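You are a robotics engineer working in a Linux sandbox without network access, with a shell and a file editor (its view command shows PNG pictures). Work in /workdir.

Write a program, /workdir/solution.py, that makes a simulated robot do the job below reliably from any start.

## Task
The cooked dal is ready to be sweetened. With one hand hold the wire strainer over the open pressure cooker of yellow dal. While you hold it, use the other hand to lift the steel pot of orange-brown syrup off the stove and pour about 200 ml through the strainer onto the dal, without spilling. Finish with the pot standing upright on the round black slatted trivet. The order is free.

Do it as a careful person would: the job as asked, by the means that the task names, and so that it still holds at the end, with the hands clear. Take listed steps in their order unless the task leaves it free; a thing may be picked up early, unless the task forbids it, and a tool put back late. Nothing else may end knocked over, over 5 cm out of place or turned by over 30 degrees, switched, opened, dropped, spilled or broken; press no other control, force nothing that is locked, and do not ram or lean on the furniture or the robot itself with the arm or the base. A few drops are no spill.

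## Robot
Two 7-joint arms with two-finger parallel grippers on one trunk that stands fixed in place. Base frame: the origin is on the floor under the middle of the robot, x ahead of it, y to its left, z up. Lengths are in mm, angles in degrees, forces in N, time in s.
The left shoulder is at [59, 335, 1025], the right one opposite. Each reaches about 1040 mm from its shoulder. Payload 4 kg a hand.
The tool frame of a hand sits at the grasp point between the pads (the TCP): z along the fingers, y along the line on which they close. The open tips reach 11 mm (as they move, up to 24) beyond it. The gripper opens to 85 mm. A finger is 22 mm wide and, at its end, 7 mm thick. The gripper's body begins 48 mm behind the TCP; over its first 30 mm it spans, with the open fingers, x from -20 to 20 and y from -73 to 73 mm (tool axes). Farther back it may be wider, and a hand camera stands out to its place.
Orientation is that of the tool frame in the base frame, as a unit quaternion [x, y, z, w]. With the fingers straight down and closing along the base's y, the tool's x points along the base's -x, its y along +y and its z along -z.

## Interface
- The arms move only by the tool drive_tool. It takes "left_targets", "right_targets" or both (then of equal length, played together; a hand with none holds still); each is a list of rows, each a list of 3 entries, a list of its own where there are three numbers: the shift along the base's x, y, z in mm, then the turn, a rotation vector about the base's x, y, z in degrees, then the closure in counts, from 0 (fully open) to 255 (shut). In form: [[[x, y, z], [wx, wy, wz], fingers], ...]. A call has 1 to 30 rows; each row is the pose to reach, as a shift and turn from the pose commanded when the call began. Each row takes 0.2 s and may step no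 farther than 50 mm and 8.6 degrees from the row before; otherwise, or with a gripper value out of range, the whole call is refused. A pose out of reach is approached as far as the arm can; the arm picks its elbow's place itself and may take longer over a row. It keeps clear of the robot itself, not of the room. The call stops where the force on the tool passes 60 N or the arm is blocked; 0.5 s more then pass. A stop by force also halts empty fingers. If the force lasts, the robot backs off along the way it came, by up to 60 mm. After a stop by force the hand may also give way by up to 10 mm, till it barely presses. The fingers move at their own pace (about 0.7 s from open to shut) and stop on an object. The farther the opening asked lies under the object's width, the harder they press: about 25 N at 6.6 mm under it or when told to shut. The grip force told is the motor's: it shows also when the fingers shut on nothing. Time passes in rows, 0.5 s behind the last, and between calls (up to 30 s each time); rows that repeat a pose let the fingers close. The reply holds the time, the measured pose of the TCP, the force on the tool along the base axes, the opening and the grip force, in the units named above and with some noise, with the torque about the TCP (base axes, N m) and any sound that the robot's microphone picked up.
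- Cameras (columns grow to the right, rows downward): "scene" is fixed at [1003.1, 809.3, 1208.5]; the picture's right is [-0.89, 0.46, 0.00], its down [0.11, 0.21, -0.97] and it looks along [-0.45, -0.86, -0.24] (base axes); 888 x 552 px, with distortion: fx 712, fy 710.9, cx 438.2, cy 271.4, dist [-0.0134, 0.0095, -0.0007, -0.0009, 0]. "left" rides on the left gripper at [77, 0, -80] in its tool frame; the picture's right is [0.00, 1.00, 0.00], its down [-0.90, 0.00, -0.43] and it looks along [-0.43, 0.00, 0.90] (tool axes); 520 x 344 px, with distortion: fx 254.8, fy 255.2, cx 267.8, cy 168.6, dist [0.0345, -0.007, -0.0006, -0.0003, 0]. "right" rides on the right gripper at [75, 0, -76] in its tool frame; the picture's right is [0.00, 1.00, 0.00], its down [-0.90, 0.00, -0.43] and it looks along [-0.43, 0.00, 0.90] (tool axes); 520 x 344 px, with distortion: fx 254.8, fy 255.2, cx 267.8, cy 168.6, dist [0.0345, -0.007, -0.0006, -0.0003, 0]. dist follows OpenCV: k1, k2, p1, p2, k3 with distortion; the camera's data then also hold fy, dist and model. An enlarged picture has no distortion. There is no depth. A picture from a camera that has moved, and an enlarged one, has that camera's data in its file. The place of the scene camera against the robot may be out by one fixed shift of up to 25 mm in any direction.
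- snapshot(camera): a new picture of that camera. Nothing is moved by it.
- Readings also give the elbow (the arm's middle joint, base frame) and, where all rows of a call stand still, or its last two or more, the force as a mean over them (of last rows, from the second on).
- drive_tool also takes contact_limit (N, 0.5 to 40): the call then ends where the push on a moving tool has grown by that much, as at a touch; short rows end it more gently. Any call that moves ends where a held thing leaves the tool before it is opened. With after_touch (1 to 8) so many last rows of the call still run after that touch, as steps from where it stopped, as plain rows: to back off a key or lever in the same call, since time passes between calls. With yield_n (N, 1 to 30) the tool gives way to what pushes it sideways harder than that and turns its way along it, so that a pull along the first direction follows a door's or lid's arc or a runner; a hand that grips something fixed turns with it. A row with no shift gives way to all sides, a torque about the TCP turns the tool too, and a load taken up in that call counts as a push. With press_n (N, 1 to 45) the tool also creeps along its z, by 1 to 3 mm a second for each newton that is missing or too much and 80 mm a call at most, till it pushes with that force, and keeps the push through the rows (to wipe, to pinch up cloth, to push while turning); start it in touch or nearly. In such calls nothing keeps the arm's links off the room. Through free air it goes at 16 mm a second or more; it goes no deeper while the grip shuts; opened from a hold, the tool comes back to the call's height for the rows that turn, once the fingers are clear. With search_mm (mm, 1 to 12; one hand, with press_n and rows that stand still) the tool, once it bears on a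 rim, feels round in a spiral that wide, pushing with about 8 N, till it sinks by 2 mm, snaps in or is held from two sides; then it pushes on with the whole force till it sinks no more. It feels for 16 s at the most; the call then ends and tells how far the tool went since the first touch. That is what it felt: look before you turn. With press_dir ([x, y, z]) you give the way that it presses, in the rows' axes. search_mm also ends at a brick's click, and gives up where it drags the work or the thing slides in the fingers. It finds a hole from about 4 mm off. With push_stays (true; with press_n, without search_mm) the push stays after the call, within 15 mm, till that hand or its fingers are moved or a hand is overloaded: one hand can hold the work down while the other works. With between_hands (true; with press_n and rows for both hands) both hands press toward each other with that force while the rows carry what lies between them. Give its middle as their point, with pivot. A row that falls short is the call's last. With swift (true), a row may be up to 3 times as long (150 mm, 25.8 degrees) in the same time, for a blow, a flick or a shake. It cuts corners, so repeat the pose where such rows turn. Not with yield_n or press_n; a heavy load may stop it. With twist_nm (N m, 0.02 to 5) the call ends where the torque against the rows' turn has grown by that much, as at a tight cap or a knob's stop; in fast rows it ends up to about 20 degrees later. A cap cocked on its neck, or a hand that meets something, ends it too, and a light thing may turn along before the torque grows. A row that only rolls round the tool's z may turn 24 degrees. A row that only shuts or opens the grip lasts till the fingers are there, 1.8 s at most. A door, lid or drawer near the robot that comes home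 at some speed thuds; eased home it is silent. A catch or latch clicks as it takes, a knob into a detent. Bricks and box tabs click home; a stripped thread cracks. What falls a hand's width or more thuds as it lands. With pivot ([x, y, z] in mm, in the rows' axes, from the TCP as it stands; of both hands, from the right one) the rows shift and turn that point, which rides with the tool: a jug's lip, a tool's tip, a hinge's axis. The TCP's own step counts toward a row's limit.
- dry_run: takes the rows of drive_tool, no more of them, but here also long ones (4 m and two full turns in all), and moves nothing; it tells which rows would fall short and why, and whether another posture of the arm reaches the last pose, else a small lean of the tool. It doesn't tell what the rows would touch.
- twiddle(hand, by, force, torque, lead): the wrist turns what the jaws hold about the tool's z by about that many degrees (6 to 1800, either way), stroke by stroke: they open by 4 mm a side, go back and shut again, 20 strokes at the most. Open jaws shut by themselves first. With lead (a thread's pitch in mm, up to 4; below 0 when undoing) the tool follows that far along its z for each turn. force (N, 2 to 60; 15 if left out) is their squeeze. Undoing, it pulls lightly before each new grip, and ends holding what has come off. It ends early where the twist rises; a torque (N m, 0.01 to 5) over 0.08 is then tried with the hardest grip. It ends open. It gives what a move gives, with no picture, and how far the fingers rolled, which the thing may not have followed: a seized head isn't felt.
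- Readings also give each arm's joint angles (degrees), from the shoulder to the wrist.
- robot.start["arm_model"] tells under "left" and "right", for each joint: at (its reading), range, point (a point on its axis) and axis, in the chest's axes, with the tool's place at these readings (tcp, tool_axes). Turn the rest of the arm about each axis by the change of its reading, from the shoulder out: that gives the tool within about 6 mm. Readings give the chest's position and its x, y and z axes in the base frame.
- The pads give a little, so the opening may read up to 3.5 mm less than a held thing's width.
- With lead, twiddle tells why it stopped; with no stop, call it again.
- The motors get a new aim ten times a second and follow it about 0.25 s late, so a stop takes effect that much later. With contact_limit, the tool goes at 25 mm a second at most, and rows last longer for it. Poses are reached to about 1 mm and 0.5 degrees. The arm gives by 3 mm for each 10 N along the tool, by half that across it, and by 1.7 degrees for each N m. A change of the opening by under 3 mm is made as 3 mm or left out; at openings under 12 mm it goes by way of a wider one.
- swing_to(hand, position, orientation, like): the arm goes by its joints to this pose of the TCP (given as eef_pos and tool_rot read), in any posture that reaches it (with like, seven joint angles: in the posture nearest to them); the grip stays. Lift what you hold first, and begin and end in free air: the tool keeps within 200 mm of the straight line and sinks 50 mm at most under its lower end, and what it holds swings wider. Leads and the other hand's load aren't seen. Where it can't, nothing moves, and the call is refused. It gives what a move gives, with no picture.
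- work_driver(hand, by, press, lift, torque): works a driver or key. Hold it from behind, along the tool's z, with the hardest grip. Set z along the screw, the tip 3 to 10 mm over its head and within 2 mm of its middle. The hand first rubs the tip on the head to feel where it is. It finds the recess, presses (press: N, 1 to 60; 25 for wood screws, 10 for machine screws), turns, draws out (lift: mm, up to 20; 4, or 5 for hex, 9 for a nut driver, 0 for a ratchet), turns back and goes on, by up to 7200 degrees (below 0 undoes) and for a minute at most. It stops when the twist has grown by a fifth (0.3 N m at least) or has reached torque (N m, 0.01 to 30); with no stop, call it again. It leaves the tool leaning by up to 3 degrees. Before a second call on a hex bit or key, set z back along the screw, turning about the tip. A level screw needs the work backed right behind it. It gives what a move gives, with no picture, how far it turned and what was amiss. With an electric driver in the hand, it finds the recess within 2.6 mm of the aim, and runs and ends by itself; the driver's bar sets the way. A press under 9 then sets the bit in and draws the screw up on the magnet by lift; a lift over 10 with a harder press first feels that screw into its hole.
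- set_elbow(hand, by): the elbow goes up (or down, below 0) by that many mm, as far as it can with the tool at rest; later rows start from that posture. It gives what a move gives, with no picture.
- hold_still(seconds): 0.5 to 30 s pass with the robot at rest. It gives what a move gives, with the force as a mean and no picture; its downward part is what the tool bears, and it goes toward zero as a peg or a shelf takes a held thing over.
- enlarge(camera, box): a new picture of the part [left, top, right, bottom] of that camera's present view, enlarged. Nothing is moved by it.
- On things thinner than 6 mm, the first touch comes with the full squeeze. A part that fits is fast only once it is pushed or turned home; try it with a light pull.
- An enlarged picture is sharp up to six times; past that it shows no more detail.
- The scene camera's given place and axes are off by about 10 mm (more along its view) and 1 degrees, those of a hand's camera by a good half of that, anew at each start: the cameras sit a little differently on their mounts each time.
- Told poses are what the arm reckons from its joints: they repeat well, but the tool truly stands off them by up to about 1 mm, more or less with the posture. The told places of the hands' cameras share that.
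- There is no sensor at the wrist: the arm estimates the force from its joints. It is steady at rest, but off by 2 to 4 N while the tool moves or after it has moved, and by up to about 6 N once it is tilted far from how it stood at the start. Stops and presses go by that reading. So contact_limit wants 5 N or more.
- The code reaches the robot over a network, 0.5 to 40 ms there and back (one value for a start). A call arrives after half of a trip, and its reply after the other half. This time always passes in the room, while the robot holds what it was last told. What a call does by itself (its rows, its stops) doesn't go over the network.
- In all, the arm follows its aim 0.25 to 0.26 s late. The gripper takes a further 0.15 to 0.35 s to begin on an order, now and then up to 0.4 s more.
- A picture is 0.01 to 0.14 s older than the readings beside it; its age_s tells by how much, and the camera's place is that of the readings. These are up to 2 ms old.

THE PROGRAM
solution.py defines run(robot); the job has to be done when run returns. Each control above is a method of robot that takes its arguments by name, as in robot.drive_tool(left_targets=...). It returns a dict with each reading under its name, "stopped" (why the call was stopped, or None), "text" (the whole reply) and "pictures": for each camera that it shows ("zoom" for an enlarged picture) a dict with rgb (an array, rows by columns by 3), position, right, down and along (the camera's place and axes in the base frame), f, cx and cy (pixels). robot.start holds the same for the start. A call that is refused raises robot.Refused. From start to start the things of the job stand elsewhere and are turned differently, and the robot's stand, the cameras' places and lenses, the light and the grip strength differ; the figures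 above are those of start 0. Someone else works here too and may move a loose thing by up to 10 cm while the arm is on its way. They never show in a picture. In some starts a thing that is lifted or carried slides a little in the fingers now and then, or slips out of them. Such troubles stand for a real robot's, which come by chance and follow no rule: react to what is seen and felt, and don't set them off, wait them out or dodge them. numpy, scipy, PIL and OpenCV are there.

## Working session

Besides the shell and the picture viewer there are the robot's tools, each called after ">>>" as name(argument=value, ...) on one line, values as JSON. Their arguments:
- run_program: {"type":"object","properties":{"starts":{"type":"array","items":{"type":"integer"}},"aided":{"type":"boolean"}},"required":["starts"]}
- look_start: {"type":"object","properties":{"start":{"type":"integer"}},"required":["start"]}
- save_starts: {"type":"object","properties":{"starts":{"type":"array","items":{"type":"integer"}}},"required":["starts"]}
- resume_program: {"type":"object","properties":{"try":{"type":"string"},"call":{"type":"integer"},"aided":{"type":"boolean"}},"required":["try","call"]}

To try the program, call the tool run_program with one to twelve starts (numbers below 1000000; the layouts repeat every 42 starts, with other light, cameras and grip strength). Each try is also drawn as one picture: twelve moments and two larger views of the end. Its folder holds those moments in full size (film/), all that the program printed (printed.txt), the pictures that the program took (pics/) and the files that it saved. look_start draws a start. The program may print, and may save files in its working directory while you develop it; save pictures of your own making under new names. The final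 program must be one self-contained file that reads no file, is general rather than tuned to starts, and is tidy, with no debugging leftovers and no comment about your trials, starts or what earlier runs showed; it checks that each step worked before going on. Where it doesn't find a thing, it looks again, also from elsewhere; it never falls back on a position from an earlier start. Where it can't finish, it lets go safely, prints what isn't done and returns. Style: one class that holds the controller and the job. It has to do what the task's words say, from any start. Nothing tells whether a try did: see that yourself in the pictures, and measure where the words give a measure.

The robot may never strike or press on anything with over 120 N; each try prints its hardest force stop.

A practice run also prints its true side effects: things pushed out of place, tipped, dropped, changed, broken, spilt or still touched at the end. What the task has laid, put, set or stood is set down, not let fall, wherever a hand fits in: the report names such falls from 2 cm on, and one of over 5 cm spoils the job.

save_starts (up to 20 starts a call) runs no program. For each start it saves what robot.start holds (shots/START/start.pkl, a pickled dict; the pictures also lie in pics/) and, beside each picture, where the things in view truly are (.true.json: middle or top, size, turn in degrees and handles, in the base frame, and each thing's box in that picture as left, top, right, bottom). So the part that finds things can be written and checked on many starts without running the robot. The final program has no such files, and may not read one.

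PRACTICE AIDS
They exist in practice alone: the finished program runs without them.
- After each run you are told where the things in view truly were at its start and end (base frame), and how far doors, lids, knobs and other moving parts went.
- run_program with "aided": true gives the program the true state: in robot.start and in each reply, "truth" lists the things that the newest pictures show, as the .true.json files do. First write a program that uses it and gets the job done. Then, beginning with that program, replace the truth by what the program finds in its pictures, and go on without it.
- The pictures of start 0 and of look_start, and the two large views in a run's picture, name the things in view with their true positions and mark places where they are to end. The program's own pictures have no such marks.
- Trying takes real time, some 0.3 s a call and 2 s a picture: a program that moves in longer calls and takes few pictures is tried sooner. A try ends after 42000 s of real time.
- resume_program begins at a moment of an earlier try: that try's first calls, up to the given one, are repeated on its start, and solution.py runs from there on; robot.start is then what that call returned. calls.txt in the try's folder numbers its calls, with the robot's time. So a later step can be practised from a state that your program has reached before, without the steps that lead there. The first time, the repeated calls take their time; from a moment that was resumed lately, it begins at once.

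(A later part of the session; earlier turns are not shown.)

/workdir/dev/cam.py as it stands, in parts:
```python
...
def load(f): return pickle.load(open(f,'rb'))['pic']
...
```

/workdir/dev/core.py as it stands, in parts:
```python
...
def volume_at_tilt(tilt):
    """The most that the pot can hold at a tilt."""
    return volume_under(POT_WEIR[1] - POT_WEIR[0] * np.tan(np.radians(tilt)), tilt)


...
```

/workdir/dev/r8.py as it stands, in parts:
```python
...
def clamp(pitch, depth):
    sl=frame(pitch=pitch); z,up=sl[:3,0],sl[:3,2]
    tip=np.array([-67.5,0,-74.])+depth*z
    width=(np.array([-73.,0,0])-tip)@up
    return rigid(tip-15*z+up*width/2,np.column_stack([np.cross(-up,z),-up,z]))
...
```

>>> run_program(starts=[24,5,4,32], aided=true)

```text
start 24: the program ran to its end; ended at 108 s after 71 calls; force stops 0; side effects: syrup pot is still touched; picture: runs/019_start24/film.png
truly, at the start (base frame, mm): wire strainer middle [410.0, 132.0, 824.0], turned -90.0 degrees; steel pot middle [819.0, 50.0, 982.0], turned -90.0 degrees; pressure cooker middle [500.0, -164.0, 858.0], turned -90.0 degrees; trivet middle [577.0, 162.0, 808.0], turned 169.0 degrees; left burner knob middle [670.0, -10.0, 855.0], turned to 0.0 degrees (shut 0.0, open 170.0); rear burner knob middle [670.0, -175.0, 855.0], turned to 0.0 degrees (shut 0.0, open 170.0)
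truly, at the end (base frame, mm): wire strainer middle [410.0, 132.0, 824.0], turned -90.0 degrees; steel pot middle [834.0, 48.0, 987.0], turned -92.0 degrees; pressure cooker middle [500.0, -164.0, 858.0], turned -90.0 degrees; trivet middle [577.0, 162.0, 808.0], turned 169.0 degrees; burner head middle [819.0, 50.0, 918.0], turned -90.0 degrees; pan support middle [820.0, 46.0, 924.0], turned -91.0 degrees; left burner knob middle [670.0, -10.0, 855.0], turned to 0.0 degrees (shut 0.0, open 170.0); rear burner knob middle [670.0, -175.0, 855.0], turned to 0.0 degrees (shut 0.0, open 170.0); pan support middle [925.0, -176.0, 924.0], turned -90.0 degrees; pot tongs middle [764.0, 317.0, 805.0], turned -82.0 degrees; tongs arm middle [783.0, 305.0, 807.0], turned to 9.0 degrees (shut 0.0, open 32.0); serving spoon middle [501.0, 697.0, 810.0], turned -91.0 degrees; small steel bowl middle [865.0, 435.0, 819.0], turned -90.0 degrees
truly, parts that move: left burner knob turns from 0 (shut) to 170 (open) degrees: 0 at the start, 0 to 0 on the way, 0 at the end; rear burner knob turns from 0 (shut) to 170 (open) degrees: 0 at the start, 0 to 0 on the way, 0 at the end; right burner knob turns from 0 (shut) to 170 (open) degrees: 0 at the start, 0 to 0 on the way, 0 at the end; tongs arm turns from 0 (shut) to 32 (open) degrees: 9 at the start, 9 to 9 on the way, 9 at the end
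[417.1, 193.6, 1125.2] [368.4, -73.4, 1158.6]
Stop('watchdog')

start 5: the program ran to its end; ended at 137 s after 83 calls; force stops 0; side effects: syrup pot is still touched; picture: runs/019_start5/film.png
truly, at the start (base frame, mm): wire strainer middle [460.0, 32.0, 824.0], turned -90.0 degrees; steel pot middle [869.0, -50.0, 982.0], turned -90.0 degrees; pressure cooker middle [550.0, -264.0, 858.0], turned -90.0 degrees; trivet middle [642.0, 251.0, 808.0], turned 77.0 degrees; left burner knob middle [720.0, -110.0, 855.0], turned to 0.0 degrees (shut 0.0, open 170.0); rear burner knob middle [720.0, -275.0, 855.0], turned to 0.0 degrees (shut 0.0, open 170.0)
truly, at the end (base frame, mm): wire strainer middle [460.0, 32.0, 824.0], turned -90.0 degrees; steel pot middle [882.0, -54.0, 1024.0], turned -87.0 degrees; pressure cooker middle [550.0, -264.0, 858.0], turned -90.0 degrees; trivet middle [642.0, 251.0, 808.0], turned 77.0 degrees; burner head middle [869.0, -50.0, 918.0], turned -90.0 degrees; pan support middle [872.0, -53.0, 924.0], turned -90.0 degrees; left burner knob middle [720.0, -110.0, 855.0], turned to 0.0 degrees (shut 0.0, open 170.0); rear burner knob middle [720.0, -275.0, 855.0], turned to 0.0 degrees (shut 0.0, open 170.0); burner head middle [975.0, -275.0, 918.0], turned -90.0 degrees; pan support middle [975.0, -276.0, 924.0], turned -90.0 degrees; pot tongs middle [814.0, 217.0, 805.0], turned -82.0 degrees; tongs arm middle [833.0, 205.0, 807.0], turned to 9.0 degrees (shut 0.0, open 32.0); serving spoon middle [551.0, 597.0, 810.0], turned -91.0 degrees; right burner knob middle [720.0, -440.0, 855.0], turned to 0.0 degrees (shut 0.0, open 170.0)
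truly, parts that move: left burner knob turns from 0 (shut) to 170 (open) degrees: 0 at the start, 0 to 0 on the way, 0 at the end; rear burner knob turns from 0 (shut) to 170 (open) degrees: 0 at the start, 0 to 0 on the way, 0 at the end; tongs arm turns from 0 (shut) to 32 (open) degrees: 9 at the start, 9 to 9 on the way, 9 at the end; right burner knob turns from 0 (shut) to 170 (open) degrees: 0 at the start, 0 to 0 on the way, 0 at the end
[418.0, 191.3, 1150.4] [437.9, -139.9, 1124.9]
Stop('watchdog')

start 4: the program ran to its end; ended at 111 s after 70 calls; force stops 0; side effects: none; picture: runs/019_start4/film.png
truly, at the start (base frame, mm): wire strainer middle [557.0, 297.0, 824.0], turned 3.0 degrees; steel pot middle [869.0, -50.0, 982.0], turned -90.0 degrees; pressure cooker middle [550.0, -264.0, 858.0], turned -90.0 degrees; trivet middle [633.0, 64.0, 808.0], turned -85.0 degrees; rear burner knob middle [720.0, -275.0, 855.0], turned to 0.0 degrees (shut 0.0, open 170.0); left burner knob middle [720.0, -110.0, 855.0], turned to 0.0 degrees (shut 0.0, open 170.0)
truly, at the end (base frame, mm): wire strainer middle [557.0, 297.0, 824.0], turned 3.0 degrees; steel pot middle [878.0, -51.0, 982.0], turned -91.0 degrees; pressure cooker middle [550.0, -264.0, 858.0], turned -90.0 degrees; trivet middle [633.0, 64.0, 808.0], turned -85.0 degrees; burner head middle [869.0, -50.0, 918.0], turned -90.0 degrees; pan support middle [870.0, -53.0, 924.0], turned -90.0 degrees; left burner knob middle [720.0, -110.0, 855.0], turned to 0.0 degrees (shut 0.0, open 170.0); rear burner knob middle [720.0, -275.0, 855.0], turned to 0.0 degrees (shut 0.0, open 170.0); burner head middle [975.0, -275.0, 918.0], turned -90.0 degrees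; pan support middle [975.0, -276.0, 924.0], turned -90.0 degrees; pot tongs middle [814.0, 217.0, 805.0], turned -82.0 degrees; tongs arm middle [833.0, 205.0, 807.0], turned to 9.0 degrees (shut 0.0, open 32.0); serving spoon middle [551.0, 597.0, 810.0], turned -91.0 degrees; right burner knob middle [720.0, -440.0, 855.0], turned to 0.0 degrees (shut 0.0, open 170.0); small steel bowl middle [915.0, 335.0, 819.0], turned -90.0 degrees; burner head middle [869.0, -500.0, 918.0], turned -90.0 degrees
truly, parts that move: rear burner knob turns from 0 (shut) to 170 (open) degrees: 0 at the start, 0 to 0 on the way, 0 at the end; left burner knob turns from 0 (shut) to 170 (open) degrees: 0 at the start, 0 to 0 on the way, 0 at the end; tongs arm turns from 0 (shut) to 32 (open) degrees: 9 at the start, 9 to 9 on the way, 9 at the end; right burner knob turns from 0 (shut) to 170 (open) degrees: 0 at the start, 0 to 0 on the way, 0 at the end
[323.1, 193.3, 1205.4] [417.5, -192.9, 1157.3]
Stop('watchdog')

start 32: the program ran to its end; ended at 66 s after 41 calls; force stops 0; side effects: spilled 296 ml or g; something was spilt; picture: runs/019_start32/film.png
truly, at the start (base frame, mm): wire strainer middle [410.0, 82.0, 824.0], turned -90.0 degrees; steel pot middle [819.0, 0.0, 982.0], turned -90.0 degrees; pressure cooker middle [485.0, -335.0, 858.0], turned -122.0 degrees; trivet middle [593.0, 197.0, 808.0], turned 66.0 degrees
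truly, at the end (base frame, mm): wire strainer middle [410.0, 82.0, 824.0], turned -90.0 degrees; steel pot middle [846.0, 5.0, 983.0], turned -88.0 degrees; pressure cooker middle [485.0, -335.0, 858.0], turned -122.0 degrees; trivet middle [593.0, 197.0, 808.0], turned 66.0 degrees; burner head middle [820.0, 0.0, 918.0], turned -90.0 degrees; pan support middle [822.0, -2.0, 924.0], turned -90.0 degrees; left burner knob middle [670.0, -60.0, 855.0], turned to 0.0 degrees (shut 0.0, open 170.0); rear burner knob middle [670.0, -225.0, 855.0], turned to 0.0 degrees (shut 0.0, open 170.0); burner head middle [925.0, -225.0, 918.0], turned -90.0 degrees; pan support middle [925.0, -226.0, 924.0], turned -90.0 degrees; pot tongs middle [764.0, 267.0, 805.0], turned -82.0 degrees; tongs arm middle [783.0, 255.0, 807.0], turned to 9.0 degrees (shut 0.0, open 32.0); serving spoon middle [501.0, 647.0, 810.0], turned -91.0 degrees
truly, parts that move: rear burner knob turns from 0 (shut) to 170 (open) degrees: 0 at the start, 0 to 0 on the way, 0 at the end; right burner knob turns from 0 (shut) to 170 (open) degrees: 0 at the start, 0 to 0 on the way, 0 at the end; left burner knob turns from 0 (shut) to 170 (open) degrees: 0 at the start, 0 to 0 on the way, 0 at the end; tongs arm turns from 0 (shut) to 32 (open) degrees: 9 at the start, 9 to 9 on the way, 9 at the end
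[412.2, 204.2, 1125.0] [357.0, -118.3, 1213.4]
stopped (0, 22) 3.0702771914261806
Stop('watchdog')
```

```bash
cd /workdir; for s in 24 5 4 32; do echo == $s; grep '##' runs/019_start$s/log.txt | cut -c1-120 | awk '{$1="";print}' | head -44; ls runs/019_start$s/side*; done
```

```text
== 24
 ready (8, 15) c [ 0.7 -10.4 133.3] yaw -97.7 tilt 0 w 85.2 g 0.1 F [1.9, 2.5, -1.2] r65
 shut c [ 1.7 -10.7 62.9] yaw -98.1 tilt 0 w 70.1 g 19.2 F [0.8, 1.5, -4.3] r86
 lift c [ 1.5 -10.5 63. ] yaw -98.2 tilt 0 w 69.8 g 20.2 F [1.4, 2.7, -11.0] r97
 leg0 c [ 1.7 -10.7 63. ] yaw -98.0 tilt 0 w 70.1 g 19.6 F [1.7, 1.8, -11.4] r108
 leg1 c [ 1.9 -10.6 63. ] yaw -98.3 tilt 1 w 70.1 g 19.4 F [1.6, 1.0, -11.2] r118
 leg2 c [ 1. -11. 63.6] yaw -98.0 tilt 1 w 70.1 g 19.8 F [0.9, 3.6, -10.8] r197
 leg3 c [ 1.5 -10.7 63.6] yaw -98.3 tilt 1 w 70.1 g 19.9 F [1.3, 0.5, -10.4] r220
 leg4 c [ 1.5 -7.7 64.5] yaw -98.1 tilt 3 w 70.4 g 20.5 F [2.0, 3.1, -10.4] r252
 leg5 c [ 2.2 -8.2 65.2] yaw -98.3 tilt 3 w 70.4 g 20.5 F [1.2, 2.5, -10.9] r407
 leg6 c [ 1.9 -7.8 65.1] yaw -98.0 tilt 3 w 70.4 g 20.9 F [1.6, 3.5, -9.7] r547
 leg7 c [ 2. -8.1 64.6] yaw -98.0 tilt 3 w 70.4 g 20.8 F [0.9, 1.0, -10.5] r686
 leg8 c [ 1.6 -8.1 64.6] yaw -98.2 tilt 3 w 70.4 g 20.8 F [0.6, 2.9, -10.4] r841
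 leg9 c [ 1.4 -7.9 65. ] yaw -98.1 tilt 3 w 70.4 g 20.7 F [0.8, 1.4, -10.6] r853
 leg10 c [ 1.5 -8.4 64. ] yaw -98.3 tilt 3 w 70.4 g 20.9 F [2.0, 3.1, -11.2] r860
 leg11 c [ 1.7 -8.6 65.3] yaw -98.0 tilt 3 w 70.4 g 21.5 F [2.5, 2.3, -10.1] r869
 down c [ 0.9 -8.4 132.6] yaw -98.0 tilt 0 w 85.2 g 0.0 F [1.4, 2.8, -3.3] r963
 ready (0, 22) c [ 0.3 0.8 130.6] yaw -97.9 tilt 0 w 85.2 g 0.1 F [1.8, 3.4, -0.8] r968
 shut c [ 0.3 -2.7 61.1] yaw -97.9 tilt 0 w 72.8 g 19.8 F [1.9, 1.9, -2.0] r990
 lift c [ 0.6 17.5 66. ] yaw -97.7 tilt 15 w 82.2 g 20.2 F [1.3, 2.0, -7.9] r1056
 leg0 c [-0.6 16.6 66.6] yaw -96.7 tilt 15 w 81.5 g 20.1 F [0.6, 2.5, -9.4] r1200
runs/019_start24/side_0_end.png
runs/019_start24/side_0_lift.png
runs/019_start24/side_0_open.png
runs/019_start24/side_1_end.png
runs/019_start24/side_1_lift.png
runs/019_start24/side_1_open.png
== 5
 ready (0, 22) c [ 0.4 1.3 131.3] yaw -98.1 tilt 0 w 85.3 g 0.0 F [0.2, 0.6, 3.3] r68
 shut c [-0.6 -2.4 61.3] yaw -97.5 tilt 0 w 72.7 g 20.2 F [1.2, -0.5, 0.6] r92
 lift c [-0. -2.5 61.1] yaw -97.6 tilt 1 w 72.7 g 20.7 F [0.7, 0.1, -6.5] r102
 leg0 c [-1. -2.1 61.8] yaw -97.6 tilt 0 w 72.7 g 20.6 F [0.2, -0.1, -8.5] r111
 leg1 c [-1. -2.2 61.8] yaw -97.6 tilt 0 w 72.7 g 21.0 F [1.2, 0.0, -8.3] r123
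 leg2 c [ 1.8 -2.3 59.8] yaw -99.3 tilt 0 w 72.7 g 20.6 F [-0.9, 0.3, -6.1] r163
 leg3 c [ 1.9 -2.1 60.3] yaw -99.3 tilt 1 w 72.7 g 20.1 F [0.7, -0.5, -7.1] r197
 leg4 c [ 2.3 -2.4 59.5] yaw -99.6 tilt 0 w 72.7 g 20.4 F [0.8, -0.2, -7.6] r208
 leg5 c [ 2.7 -2.2 60. ] yaw -99.6 tilt 0 w 72.7 g 20.7 F [0.7, -0.6, -9.0] r223
 leg6 c [ 2.2 -2.2 59.9] yaw -99.6 tilt 0 w 72.7 g 20.6 F [1.3, -0.4, -5.6] r236
 leg7 c [ 2.5 -2. 60.3] yaw -99.5 tilt 0 w 72.7 g 21.0 F [0.9, 0.9, -7.2] r252
 leg8 c [ 1.9 -2.1 60. ] yaw -99.6 tilt 0 w 72.7 g 20.2 F [2.3, 0.4, -7.0] r264
 leg9 c [ 2.6 -2.3 60.1] yaw -99.5 tilt 0 w 72.7 g 20.6 F [1.1, -0.9, -6.9] r276
 leg10 c [ 2.2 -2.3 59.4] yaw -99.5 tilt 0 w 72.7 g 20.4 F [1.2, -0.6, -6.7] r291
 leg11 c [ 2.6 -2.3 59.8] yaw -99.5 tilt 0 w 72.7 g 20.5 F [-0.4, -1.7, -7.1] r305
 down c [ 0.8 -5. 129. ] yaw -99.4 tilt 0 w 85.3 g 0.2 F [0.7, -0.6, 1.9] r335
 ready (15, 12) c [ 2.2 -18.1 131.6] yaw -100.3 tilt 0 w 85.3 g 0.0 F [1.4, -1.2, 1.4] r342
 shut c [ 0.3 -19.6 59.8] yaw -99.8 tilt 0 w 68.0 g 19.2 F [-1.3, 0.0, 3.2] r368
 lift c [ 1.1 -20.1 59.9] yaw -99.4 tilt 1 w 68.0 g 19.0 F [1.2, 0.4, -6.1] r379
 leg0 c [ 0.9 -21.1 62.7] yaw -98.9 tilt 2 w 65.2 g 21.7 F [0.6, -0.3, -6.2] r447
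 leg1 c [ 0.5 -21.4 63.4] yaw -98.9 tilt 2 w 65.2 g 22.4 F [-0.1, -1.1, -6.3] r472
 leg2 c [ 0.6 -21.7 62.8] yaw -99.6 tilt 2 w 65.2 g 21.6 F [1.3, 0.4, -7.0] r541
 leg3 c [ 0.7 -22.1 62.9] yaw -98.9 tilt 2 w 65.2 g 21.4 F [1.2, -1.3, -6.6] r686
 leg4 c [ 2.1 -23.9 67.6] yaw -97.8 tilt 5 w 61.9 g 20.4 F [1.8, -1.1, -5.8] r774
 leg5 c [ 3.3 -27.3 69. ] yaw -99.1 tilt 9 w 59.0 g 20.0 F [0.2, -0.2, -7.0] r905
 leg6 c [ 3.2 -26.8 68.9] yaw -98.5 tilt 8 w 59.0 g 19.8 F [1.4, -0.9, -6.8] r1066
 leg7 c [ 3.3 -27.3 69.7] yaw -99.0 tilt 8 w 59.0 g 19.6 F [0.3, -0.7, -6.9] r1203
 leg8 c [ 3.9 -26.2 70.7] yaw -96.7 tilt 7 w 59.8 g 20.7 F [0.6, -0.6, -6.9] r1371
runs/019_start5/side_0_end.png
runs/019_start5/side_0_lift.png
runs/019_start5/side_0_open.png
runs/019_start5/side_1_lift.png
runs/019_start5/side_1_open.png
== 4
 ready (15, 12) c [ -0.2 -18.1 129. ] yaw -98.1 tilt 0 w 85.1 g 0.1 F [-4.0, 0.2, -1.1] r74
 shut c [ -0.4 -21.4 57.7] yaw -98.1 tilt 1 w 68.1 g 21.5 F [-1.4, -0.8, -1.9] r93
 lift c [ -0.3 -20.7 57.8] yaw -98.2 tilt 2 w 68.1 g 22.0 F [-0.3, -2.4, -10.3] r102
 leg0 c [ -0.2 -21.2 58.3] yaw -98.0 tilt 2 w 68.1 g 21.7 F [-1.0, -1.5, -9.9] r112
 leg1 c [ -0.2 -21. 58.4] yaw -98.2 tilt 1 w 68.1 g 21.6 F [-2.2, -2.3, -9.5] r125
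 leg2 c [ -0.4 -21. 57.6] yaw -98.3 tilt 1 w 68.1 g 21.4 F [-1.6, 0.2, -9.5] r226
 leg3 c [ -0.6 -21.2 58.2] yaw -98.1 tilt 1 w 68.1 g 21.7 F [-1.0, -2.6, -10.0] r428
 leg4 c [ 0. -21.3 58. ] yaw -98.2 tilt 1 w 68.1 g 21.2 F [-1.1, -0.7, -9.0] r457
 leg5 c [ -0. -21.3 58.3] yaw -98.1 tilt 1 w 68.1 g 21.7 F [-2.4, -1.6, -10.7] r469
 leg6 c [ -0.2 -20.5 57.5] yaw -98.7 tilt 1 w 68.1 g 21.8 F [1.1, -2.6, -9.9] r480
 leg7 c [ -0.4 -21.2 58.3] yaw -98.5 tilt 1 w 68.1 g 20.7 F [0.5, -2.7, -9.9] r563
 leg8 c [ -0.7 -20.6 57.8] yaw -98.1 tilt 1 w 68.1 g 21.4 F [-1.2, -1.3, -10.8] r609
 leg9 c [ -0.4 -21.3 58.4] yaw -98.1 tilt 1 w 68.1 g 20.9 F [-1.5, -2.6, -8.0] r752
 leg10 c [ -0.2 -20.9 57.9] yaw -98.8 tilt 1 w 68.1 g 21.2 F [-2.1, -1.5, -9.4] r820
 leg11 c [ 0. -21.3 58. ] yaw -98.5 tilt 1 w 68.1 g 21.3 F [-0.9, -2.0, -7.4] r828
 down c [ -0.5 -23.5 128.6] yaw -98.6 tilt 0 w 85.1 g 0.0 F [-2.0, -1.6, -0.8] r879
 ready (25, 10) c [ 0.3 -29.2 128.5] yaw -99.0 tilt 0 w 85.1 g 0.0 F [-1.1, -1.6, -2.1] r883
 shut c [ 0.5 -43. 53.2] yaw -99.0 tilt 10 w 51.4 g 17.6 F [-0.4, -3.2, -4.3] r1039
 lift c [ -0.4 -42.5 52.6] yaw -99.0 tilt 10 w 51.4 g 16.7 F [0.4, -0.5, -8.5] r1118
 leg0 c [ -0.3 -42.8 52.5] yaw -99.1 tilt 11 w 51.4 g 16.9 F [-0.4, 1.5, -9.6] r1244
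runs/019_start4/side_0_end.png
runs/019_start4/side_0_lift.png
runs/019_start4/side_0_open.png
runs/019_start4/side_1_end.png
runs/019_start4/side_1_lift.png
runs/019_start4/side_1_open.png
== 32
 ready (25, 10) c [ -0.5 -29.8 127.6] yaw -97.9 tilt 0 w 85.1 g 0.0 F [0.5, 1.6, 1.0] r64
 shut c [ -1.1 -54.6 50.6] yaw -95.8 tilt 28 w 29.2 g 8.8 F [0.7, 1.5, -0.2] r206
 lift c [ 0.4 -65.3 36.3] yaw -95.0 tilt 47 w 15.2 g 39.6 F [0.8, 0.2, -5.4] r361
 leg0 c [ -0.2 -67. 34. ] yaw -94.6 tilt 48 w 16.1 g 37.9 F [0.5, 0.9, -4.7] r556
 down c [ 0.4 -45.7 138.7] yaw -96.6 tilt 19 w 85.1 g 0.0 F [0.0, -0.3, 0.7] r1017
 ready (0, 22) c [ 0.3 -0.9 130. ] yaw -97.1 tilt 19 w 85.1 g 0.1 F [0.5, 1.6, 2.6] r1122
 ready (15, 12) c [ -2.2 -20.4 133.9] yaw -96.0 tilt 19 w 85.1 g 0.0 F [-0.8, 1.2, 1.1] r1500
runs/019_start32/side_0_end.png
runs/019_start32/side_0_lift.png
runs/019_start32/side_0_open.png
runs/019_start32/side_1_stop.png
```

```bash
cd /workdir && python3 - <<'E'
import cv2,numpy as np
fs=['24/side_0_lift','24/side_0_end','24/side_1_lift','5/side_0_lift','5/side_1_lift','4/side_0_lift','4/side_1_open','4/side_1_lift','32/side_0_lift']
ims=[]
for f in fs:
    s,n=f.split('/'); im=cv2.imread(f'runs/019_start{s}/{n}.png'); im=cv2.resize(im,(560,346)); cv2.putText(im,f,(5,18),0,0.6,(0,0,255),2); ims.append(im)
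cv2.imwrite('dev/o.png',np.vstack([np.hstack(ims[i:i+3]) for i in (0,3,6)]))
E
```

```text
(no output)
```

View /workdir/dev/o.png

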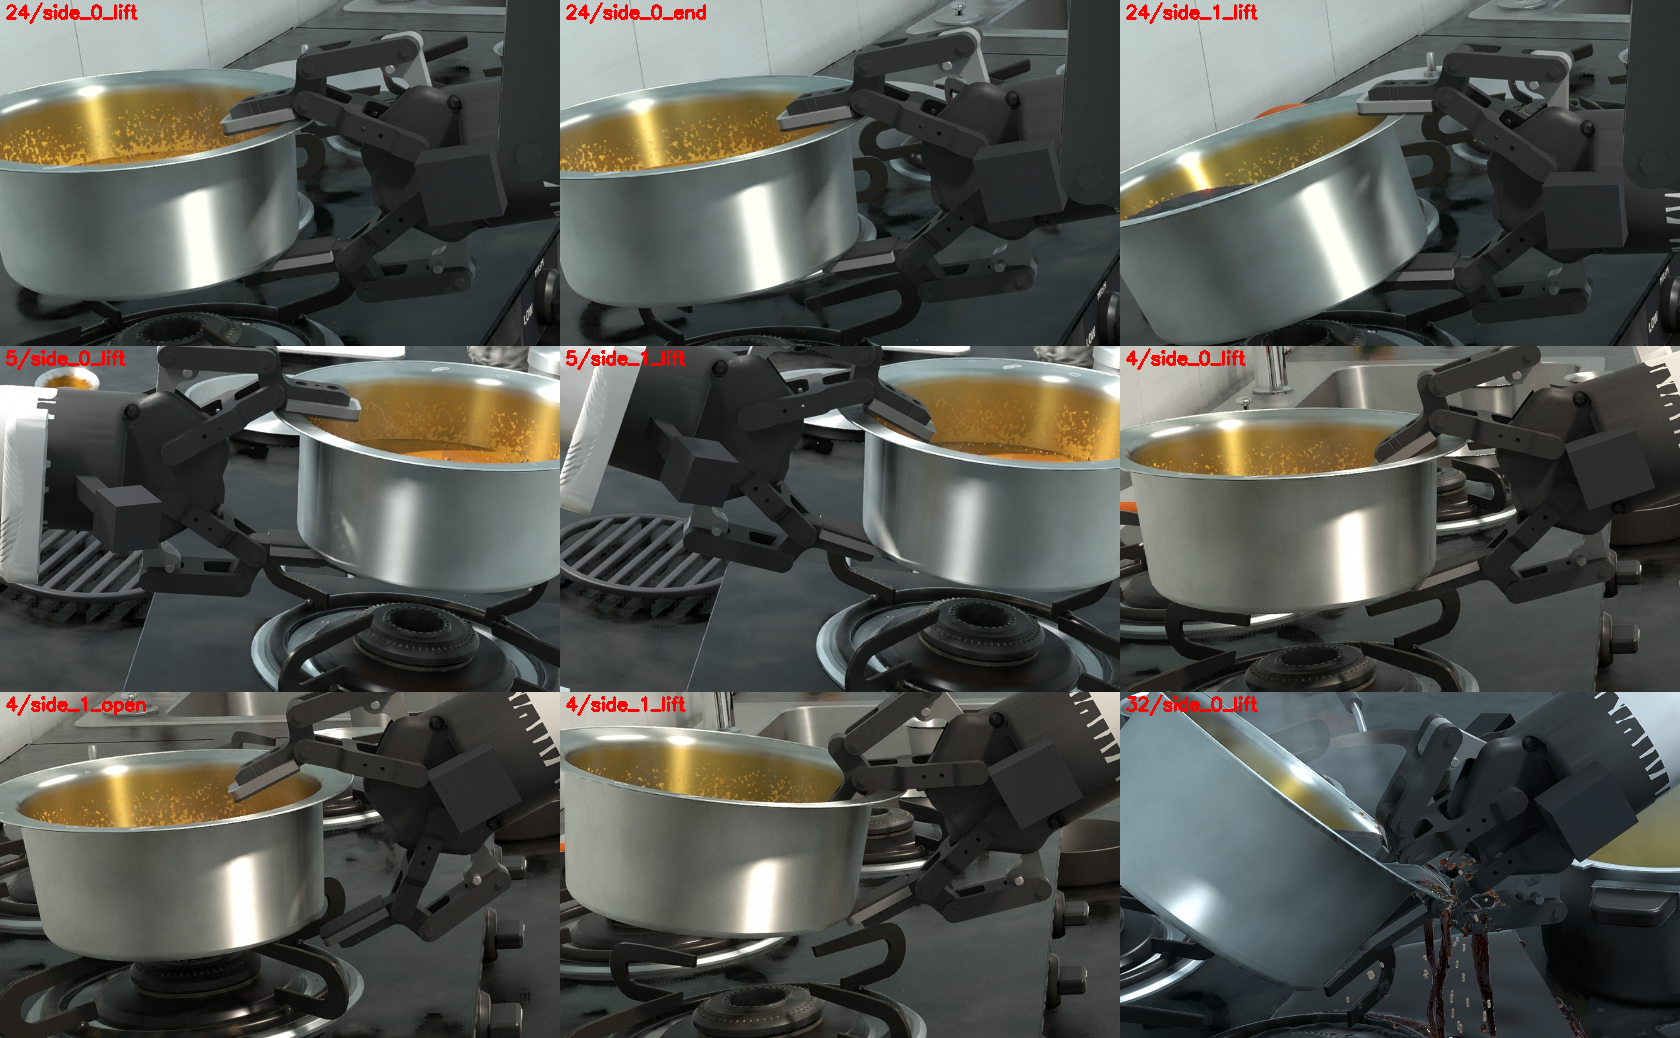

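```bash
cd /workdir
ls runs/019_start24/ | grep '^v' | tr '\n' ' '; cat dev/raw.py dev/vt.py; for s in 24 5 4 32; do grep -E 'feel_toward|exp>move' runs/019_start$s/trace.txt | head -3 | cut -c1-200; done
python3 - <<'E'
exec(open('/workdir/dev/core.py').read())
for t in (28,35,40,42,44,46,48,50): print(t,round(volume_at_tilt(t)))
E
```

```text
v003_r_search.pkl v005_r_search.pkl v007_r_calibrate.pkl v009_r_calibrate.pkl v011_r_calibrate.pkl v013_r_calibrate.pkl v016_r_note.pkl v021_r_note.pkl v023_r_note.pkl v026_r_note.pkl v028_r_note.pkl v030_r_note.pkl v032_r_note.pkl v034_r_note.pkl v036_r_note.pkl v038_r_note.pkl v040_r_note.pkl v042_r_note.pkl v044_r_note.pkl v046_r_note.pkl v048_r_note.pkl v054_r_note.pkl v056_r_note.pkl v061_r_note.pkl v063_r_note.pkl v066_r_note.pkl import glob,sys,pickle,cv2,numpy as np
ims=[]
for pat in sys.argv[1:]:
  for f in sorted(glob.glob('/workdir/runs/'+pat)):
    im=cv2.imread(f)[...,::-1] if f.endswith('png') else np.asarray(pickle.load(open(f,'rb'))['pic']['rgb'])
    im=cv2.resize(im,(650,430),interpolation=cv2.INTER_AREA if im.shape[1]>650 else cv2.INTER_CUBIC); cv2.putText(im,'/'.join(f.split('/')[-2:])[4:-4],(4,16),0,.5,(0,255,0),1); ims.append(im)
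k=2 if len(ims)<=4 else 3
while len(ims)%k: ims.append(ims[0]*0)
cv2.imwrite('/workdir/dev/o.png',np.vstack([np.hstack(ims[i:i+k]) for i in range(0,len(ims),k)])[...,::-1]); print(len(ims))
import pickle,time
exec(open('/workdir/dev/core.py').read())
np.set_printoptions(precision=1,suppress=True,linewidth=200)
def truth_pose(T,name):
    key={'pot':'steel pot','cooker':'pressure cooker','strainer':'wire strainer','trivet':'trivet'}[name]
    t=[t for t in T if t['name']==key]
    if not t: return None
    t=t[0]; c=np.array(t['centre'])-{'cooker':64,'strainer':58}.get(name,0)*toward(t['yaw']); c[2]=t['foot_top_z'][1]
    return frame(c,t['yaw'])
def nominal(e):
    c=e['pic']; return np.linalg.inv(e['tool'])@rigid(c['position'],np.column_stack([c['right'],c['down'],c['along']]))
def logs(s):
    L=pickle.load(open(f'/workdir/runs/010_start{s}/log.pkl','rb')); T=sum([e['truth'] for e in L],[])
    return {e['hand'][0]+e['tag']:e for e in L},T
SS=(0,3,8,12,21,31,33,35)
def offline(s):
    import json,glob
    st=pickle.load(open(f'/workdir/shots/{s}/start.pkl','rb')); T=sum([json.load(open(f))['things'] for f in glob.glob(f'/workdir/shots/{s}/pics/*.true.json')],[])
    j=Job(SimpleNamespace(start=st)); j.place={n:truth_pose(T,n) for n in THINGS}; j.burner=j.place['pot'][:3,3]; return j
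15 drive r _run_module_as_main>_run_code>exp>move>drive n8 t32.3 real4.1 p[686.7  32.8 990.9] q[ 34  49 -17 104 -42 -68 -62] w85.2 g0.1 F[ 1.9  2.5 -1.2] 
17 drive r _run_module_as_main>_run_code>exp>move>drive n4 t33.6 real2.3 p[713.   34.8 987.7] q[ 32  50 -16 100 -40 -65 -61] w85.2 g0.0 F[ 0.7  2.7 -2.1] 
18 drive r _run_module_as_main>_run_code>exp>feel_toward>drive n6 t36.0 real3.4 p[756.4  42.8 982.2] q[ 31  54 -15  92 -38 -60 -59] w85.2 g0.1 F[ 0.6  2.3 -1.6] 
15 drive r _run_module_as_main>_run_code>exp>move>drive n8 t33.4 real5.2 p[739.  -68.1 982.9] q[ 13  56 -25 109 -19 -80 -65] w85.3 g0.0 F[0.2 0.6 3.3] 
17 drive r _run_module_as_main>_run_code>exp>move>drive n4 t35.5 real4.5 p[764.  -63.6 983.8] q[ 13  57 -25 104 -18 -76 -63] w85.3 g0.0 F[ 1.4 -0.6  1.8] 
18 drive r _run_module_as_main>_run_code>exp>feel_toward>drive n6 t37.9 real3.9 p[808.8 -58.8 983.5] q[ 13  59 -24  95 -18 -69 -62] w85.3 g0.0 F[ 0.3 -0.5  2.1] 
15 drive r _run_module_as_main>_run_code>exp>move>drive n8 t32.0 real4.3 p[741.  -68.4 997.9] q[ 46  42  25 108 -22 -39 -94] w85.1 g0.1 F[-4.   0.2 -1.1] 
17 drive r _run_module_as_main>_run_code>exp>move>drive n4 t33.4 real2.6 p[766.2 -64.2 991.5] q[ 45  45  25 103 -22 -37 -94] w85.1 g0.1 F[-1.3 -2.  -2.2] 
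18 drive r _run_module_as_main>_run_code>exp>feel_toward>drive n6 t35.8 real6.5 p[809.3 -59.3 980.1] q[ 41  49  24  94 -20 -33 -94] w85.1 g0.1 F[-2.6 -1.3 -0.5] 
15 drive r _run_module_as_main>_run_code>exp>move>drive n8 t32.4 real5.1 p[ 692.   -18.2 1008.8] q[ 63  38  38 105 -34 -17 -87] w85.1 g0.0 F[0.5 1.6 1. ] 
17 drive r _run_module_as_main>_run_code>exp>move>drive n5 t34.0 real2.3 p[722.1 -14.1 996. ] q[ 57  41  34 100 -32 -17 -88] w85.1 g0.1 F[-0.7  1.1  1.9] 
18 drive r _run_module_as_main>_run_code>exp>feel_toward>drive n6 t36.3 real4.8 p[762.3  -7.9 976. ] q[ 54  47  33  93 -33 -15 -88] w85.1 g0.0 F[-0.5  0.4  1. ] 
28 492
35 351
40 276
42 250
44 227
46 206
48 186
50 168
```

```bash
cd /workdir && python3 dev/raw.py '019_start24/v016*' '019_start24/v023*' '019_start24/v048*' '019_start24/v063*' '019_start5/v023*' '019_start4/v023*'
```

```text
6
```

View /workdir/dev/o.png

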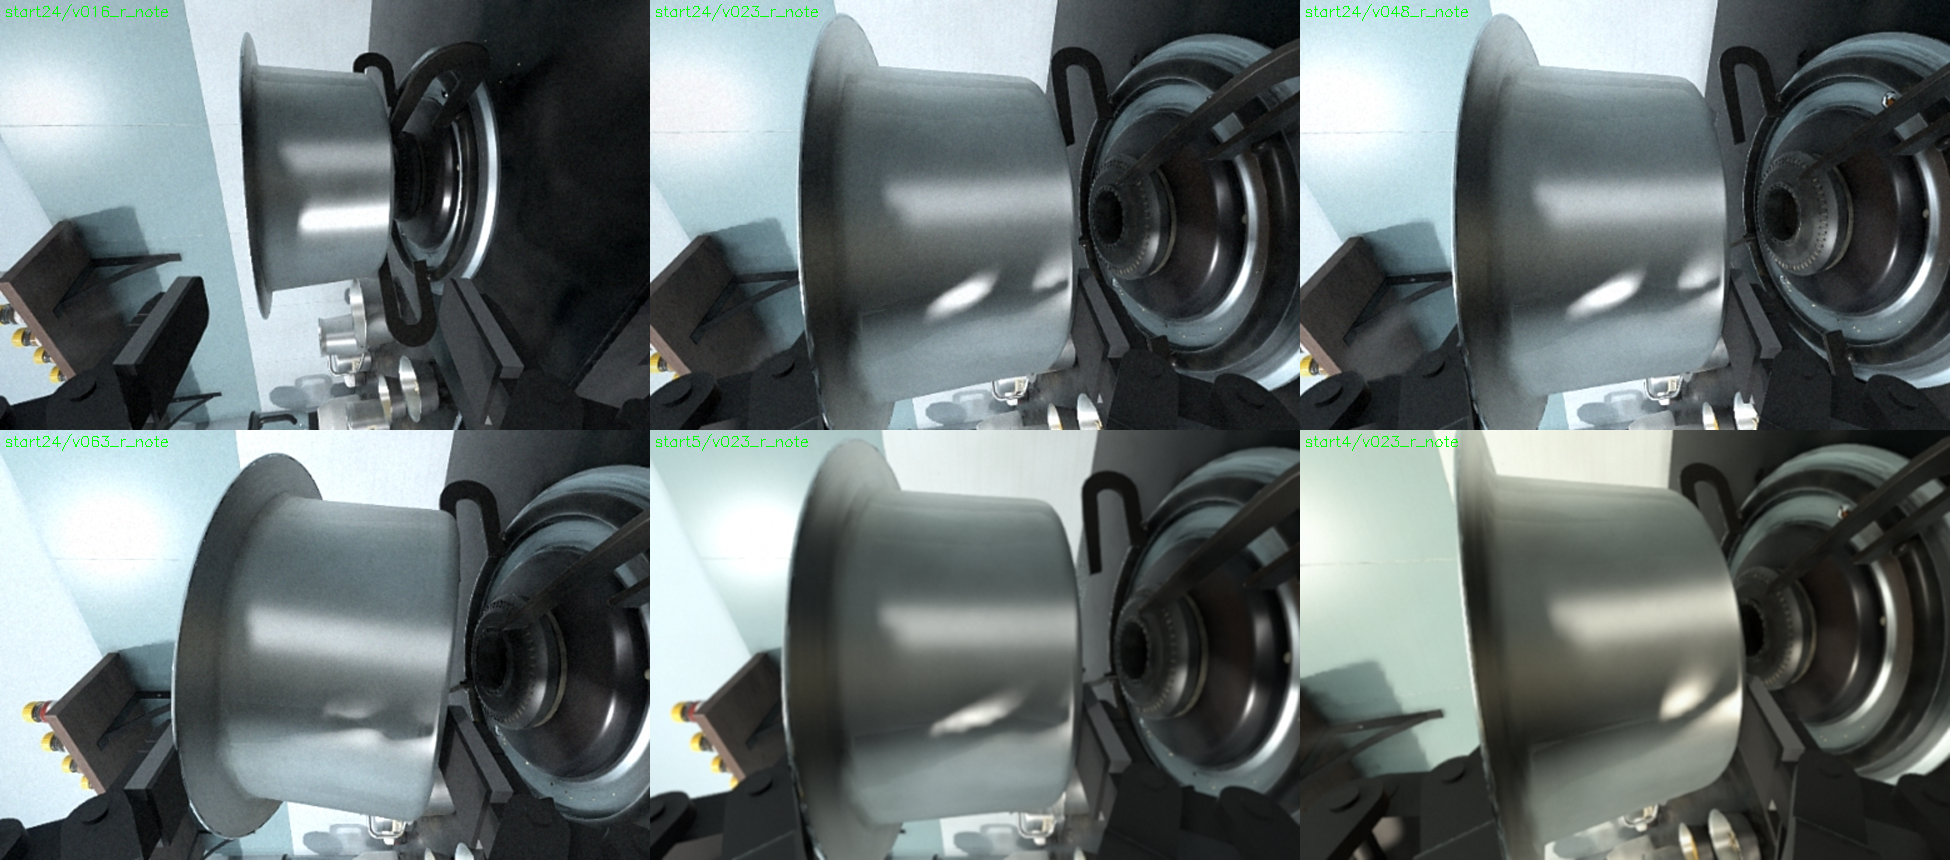

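```bash
cd /workdir && python3 - <<'E'
import pickle,numpy as np
np.set_printoptions(precision=2,suppress=True,linewidth=200)
st=pickle.load(open('shots/0/start.pkl','rb'))
for h in ('left','right'):
    m=st['arm_model'][h]; print(h,m['at']); print(np.c_[m['point'],m['axis'],m['range']]); print(m['tcp'],m['tool_axes'])
E
for d in runs/016_start*; do echo -n "$(basename $d) "; grep -E ' l .*set_fingers' $d/trace.txt | grep -oE ' g[0-9.]+' | sort -k1.3n | tail -1 | tr '\n' ' '; grep -E ' r .*set_fingers' $d/trace.txt | grep -oE ' g[0-9.]+' | sort -k1.3n | tail -1; done
grep -h blocked runs/014_start*/trace.txt | cut -c1-230 | head; cat dev/r4.py
```

```text
left [-7.73, 9.8, -32.47, 82.82, 5.21, 88.92, 155.49]
[[  60.    330.   -128.4     0.      0.     -1.   -175.    175.  ]
 [  59.3   335.3     0.     -0.13    0.99    0.   -126.    126.  ]
 [  93.9   346.5   207.3     0.17    0.02    0.99 -175.    175.  ]
 [ 126.8   345.5   415.2     0.41    0.91   -0.09    2.    145.  ]
 [ 313.8   253.4   411.7     0.91   -0.41   -0.02 -175.    175.  ]
 [ 410.2   209.4   409.7     0.41    0.91   -0.   -117.    117.  ]
 [ 410.    209.2   242.2    -0.     -0.     -1.   -175.    175.  ]]
[409.8, 209.1, 100.2] [[-1.0, -0.0008, 0.0008], [-0.0008, 1.0, -0.0003], [-0.0008, -0.0003, -1.0]]
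right [30.7, 6.73, -3.92, 69.07, 0.49, 104.25, 145.52]
[[  60.   -330.   -128.4     0.      0.      1.   -175.    175.  ]
 [  62.7  -334.6     0.     -0.51    0.86    0.   -126.    126.  ]
 [  87.2  -327.5   208.9    -0.1    -0.06   -0.99 -175.    175.  ]
 [ 104.8  -309.7   417.9    -0.57    0.82    0.01    2.    145.  ]
 [ 267.8  -190.1   469.1    -0.8    -0.55   -0.25 -175.    175.  ]
 [ 352.3  -131.8   495.1    -0.57    0.82   -0.   -117.    117.  ]
 [ 352.2  -131.8   327.7     0.      0.      1.   -175.    175.  ]]
[352.1, -131.9, 185.6] [[-1.0, 0.0003, 0.0004], [0.0003, 1.0, -0.0007], [-0.0004, -0.0007, -1.0]]
016_start10  g42.6  g41.4
016_start12  g41.4  g41.6
016_start14  g39.6  g39.0
016_start15  g39.9  g39.4
016_start2  g0.1  g32.7
016_start20  g36.8  g36.0
016_start24  g20.6  g20.8
016_start3  g38.3  g36.7
016_start32  g42.0  g41.3
016_start37  g41.6  g41.7
016_start4  g23.8
016_start5  g22.1  g22.0
64 drive r work>f>take_pot>lift_off>drive n9 t118.2 real189.4 p[ 878.1  -25.8 1012.1] q[ 29  59  21  32  -9  50 -54] w16.4 g24.7 F[-2.1 -5.  -3.4] stopped in row 9 (right hand): the arm was blocked; the commanded pose is now the m
67 drive r stand_back>lift_to>pass_by>move>drive n4 t123.5 real137.0 p[ 876.2  -26.1 1015.1] q[ 29  60  21  29  -8  54 -54] w16.4 g24.6 F[-0.7 -5.7 -2.5] stopped in row 4 (right hand): the arm was blocked; the commanded pose is no
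70 drive r stand_back>lift_to>pass_by>move>drive n4 t128.1 real116.5 p[ 869.8  -29.7 1016.3] q[ 29  59  21  28  -8  56 -54] w16.4 g24.3 F[-1.8 -3.2 -2.5] stopped in row 4 (right hand): the arm was blocked; the commanded pose is no
73 drive r stand_back>lift_to>pass_by>move>drive n4 t132.7 real12.1 p[ 863.4  -33.2 1018.5] q[ 29  59  21  29  -8  57 -53] w16.4 g24.6 F[-1.  -5.7 -1.6] stopped in row 4 (right hand): the arm was blocked; the commanded pose is now
76 drive r stand_back>lift_to>pass_by>move>drive n4 t137.3 real17.5 p[ 858.3  -35.9 1021.1] q[ 29  58  21  28  -7  59 -53] w16.4 g24.9 F[ 0.1 -4.4 -2.4] stopped in row 4 (right hand): the arm was blocked; the commanded pose is now
80 drive r stand_back>lift_to>pass_by>move>drive n4 t143.3 real8.9 p[ 852.   -38.7 1024.3] q[ 29  58  21  28  -7  61 -53] w16.4 g24.9 F[ 1.5 -2.  -1.7] stopped in row 4 (right hand): the arm was blocked; the commanded pose is now 
87 drive r stand_back>lift_to>pass_by>move>drive n4 t154.9 real143.9 p[ 881.1  -26.4 1014.1] q[ 27  58  13  33   0  48 -54] w16.8 g35.8 F[-0.7 -0.1 -4.5] stopped in row 4 (right hand): the arm was blocked; the commanded pose is no
90 drive r stand_back>lift_to>pass_by>move>drive n4 t159.5 real7.8 p[ 881.4  -27.1 1016.5] q[ 27  59  13  30   0  51 -54] w16.8 g36.1 F[-2.1 -0.8 -3.9] stopped in row 4 (right hand): the arm was blocked; the commanded pose is now 
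93 drive r stand_back>lift_to>pass_by>move>drive n4 t164.1 real31.4 p[ 876.5  -29.3 1016.9] q[ 27  59  13  29   0  53 -53] w16.8 g35.5 F[-1.  -1.3 -4. ] stopped in row 4 (right hand): the arm was blocked; the commanded pose is now
96 drive r stand_back>lift_to>pass_by>move>drive n4 t168.7 real8.6 p[ 870.7  -31.4 1018. ] q[ 27  59  13  29   1  55 -53] w16.8 g35.4 F[-1.3 -0.2 -4.5] stopped in row 4 (right hand): the arm was blocked; the commanded pose is now 
def dry(s):
    s.steady_strainer(); s.check_seat('pot'); base=s.tool('right')
    rows=[s.tool_for('pot',pouring_pose(s.plan.ring,s.plan.heading,t)) for t in range(4,49,4)]
    r=s.robot.dry_run(right_targets=[[(p-base)[:3,3].tolist(),turn_between(base,p).tolist(),255] for p in rows]); s.report('dry '+r['text'][:150].replace('\n',' '))
    s.stands_still(s.look('left'),'left','cooker')
    s.left_ml=s.full_ml-200
Dev.pour=dry
_take=Dev.take_strainer
def take2(s):
    _take(s)
    if distance(s.place['strainer'],s.strainer_home)>20:
        if random.Random().random()<0.5: s.strainer_home=frame(s.place['strainer'][:3,3],bearing(s.place['strainer'][:3,0])); print('home = moved place')
        else: print('home = first place')
Dev.take_strainer=take2
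def run(robot):
    j=make(robot,1800); steps(j,'run')
```

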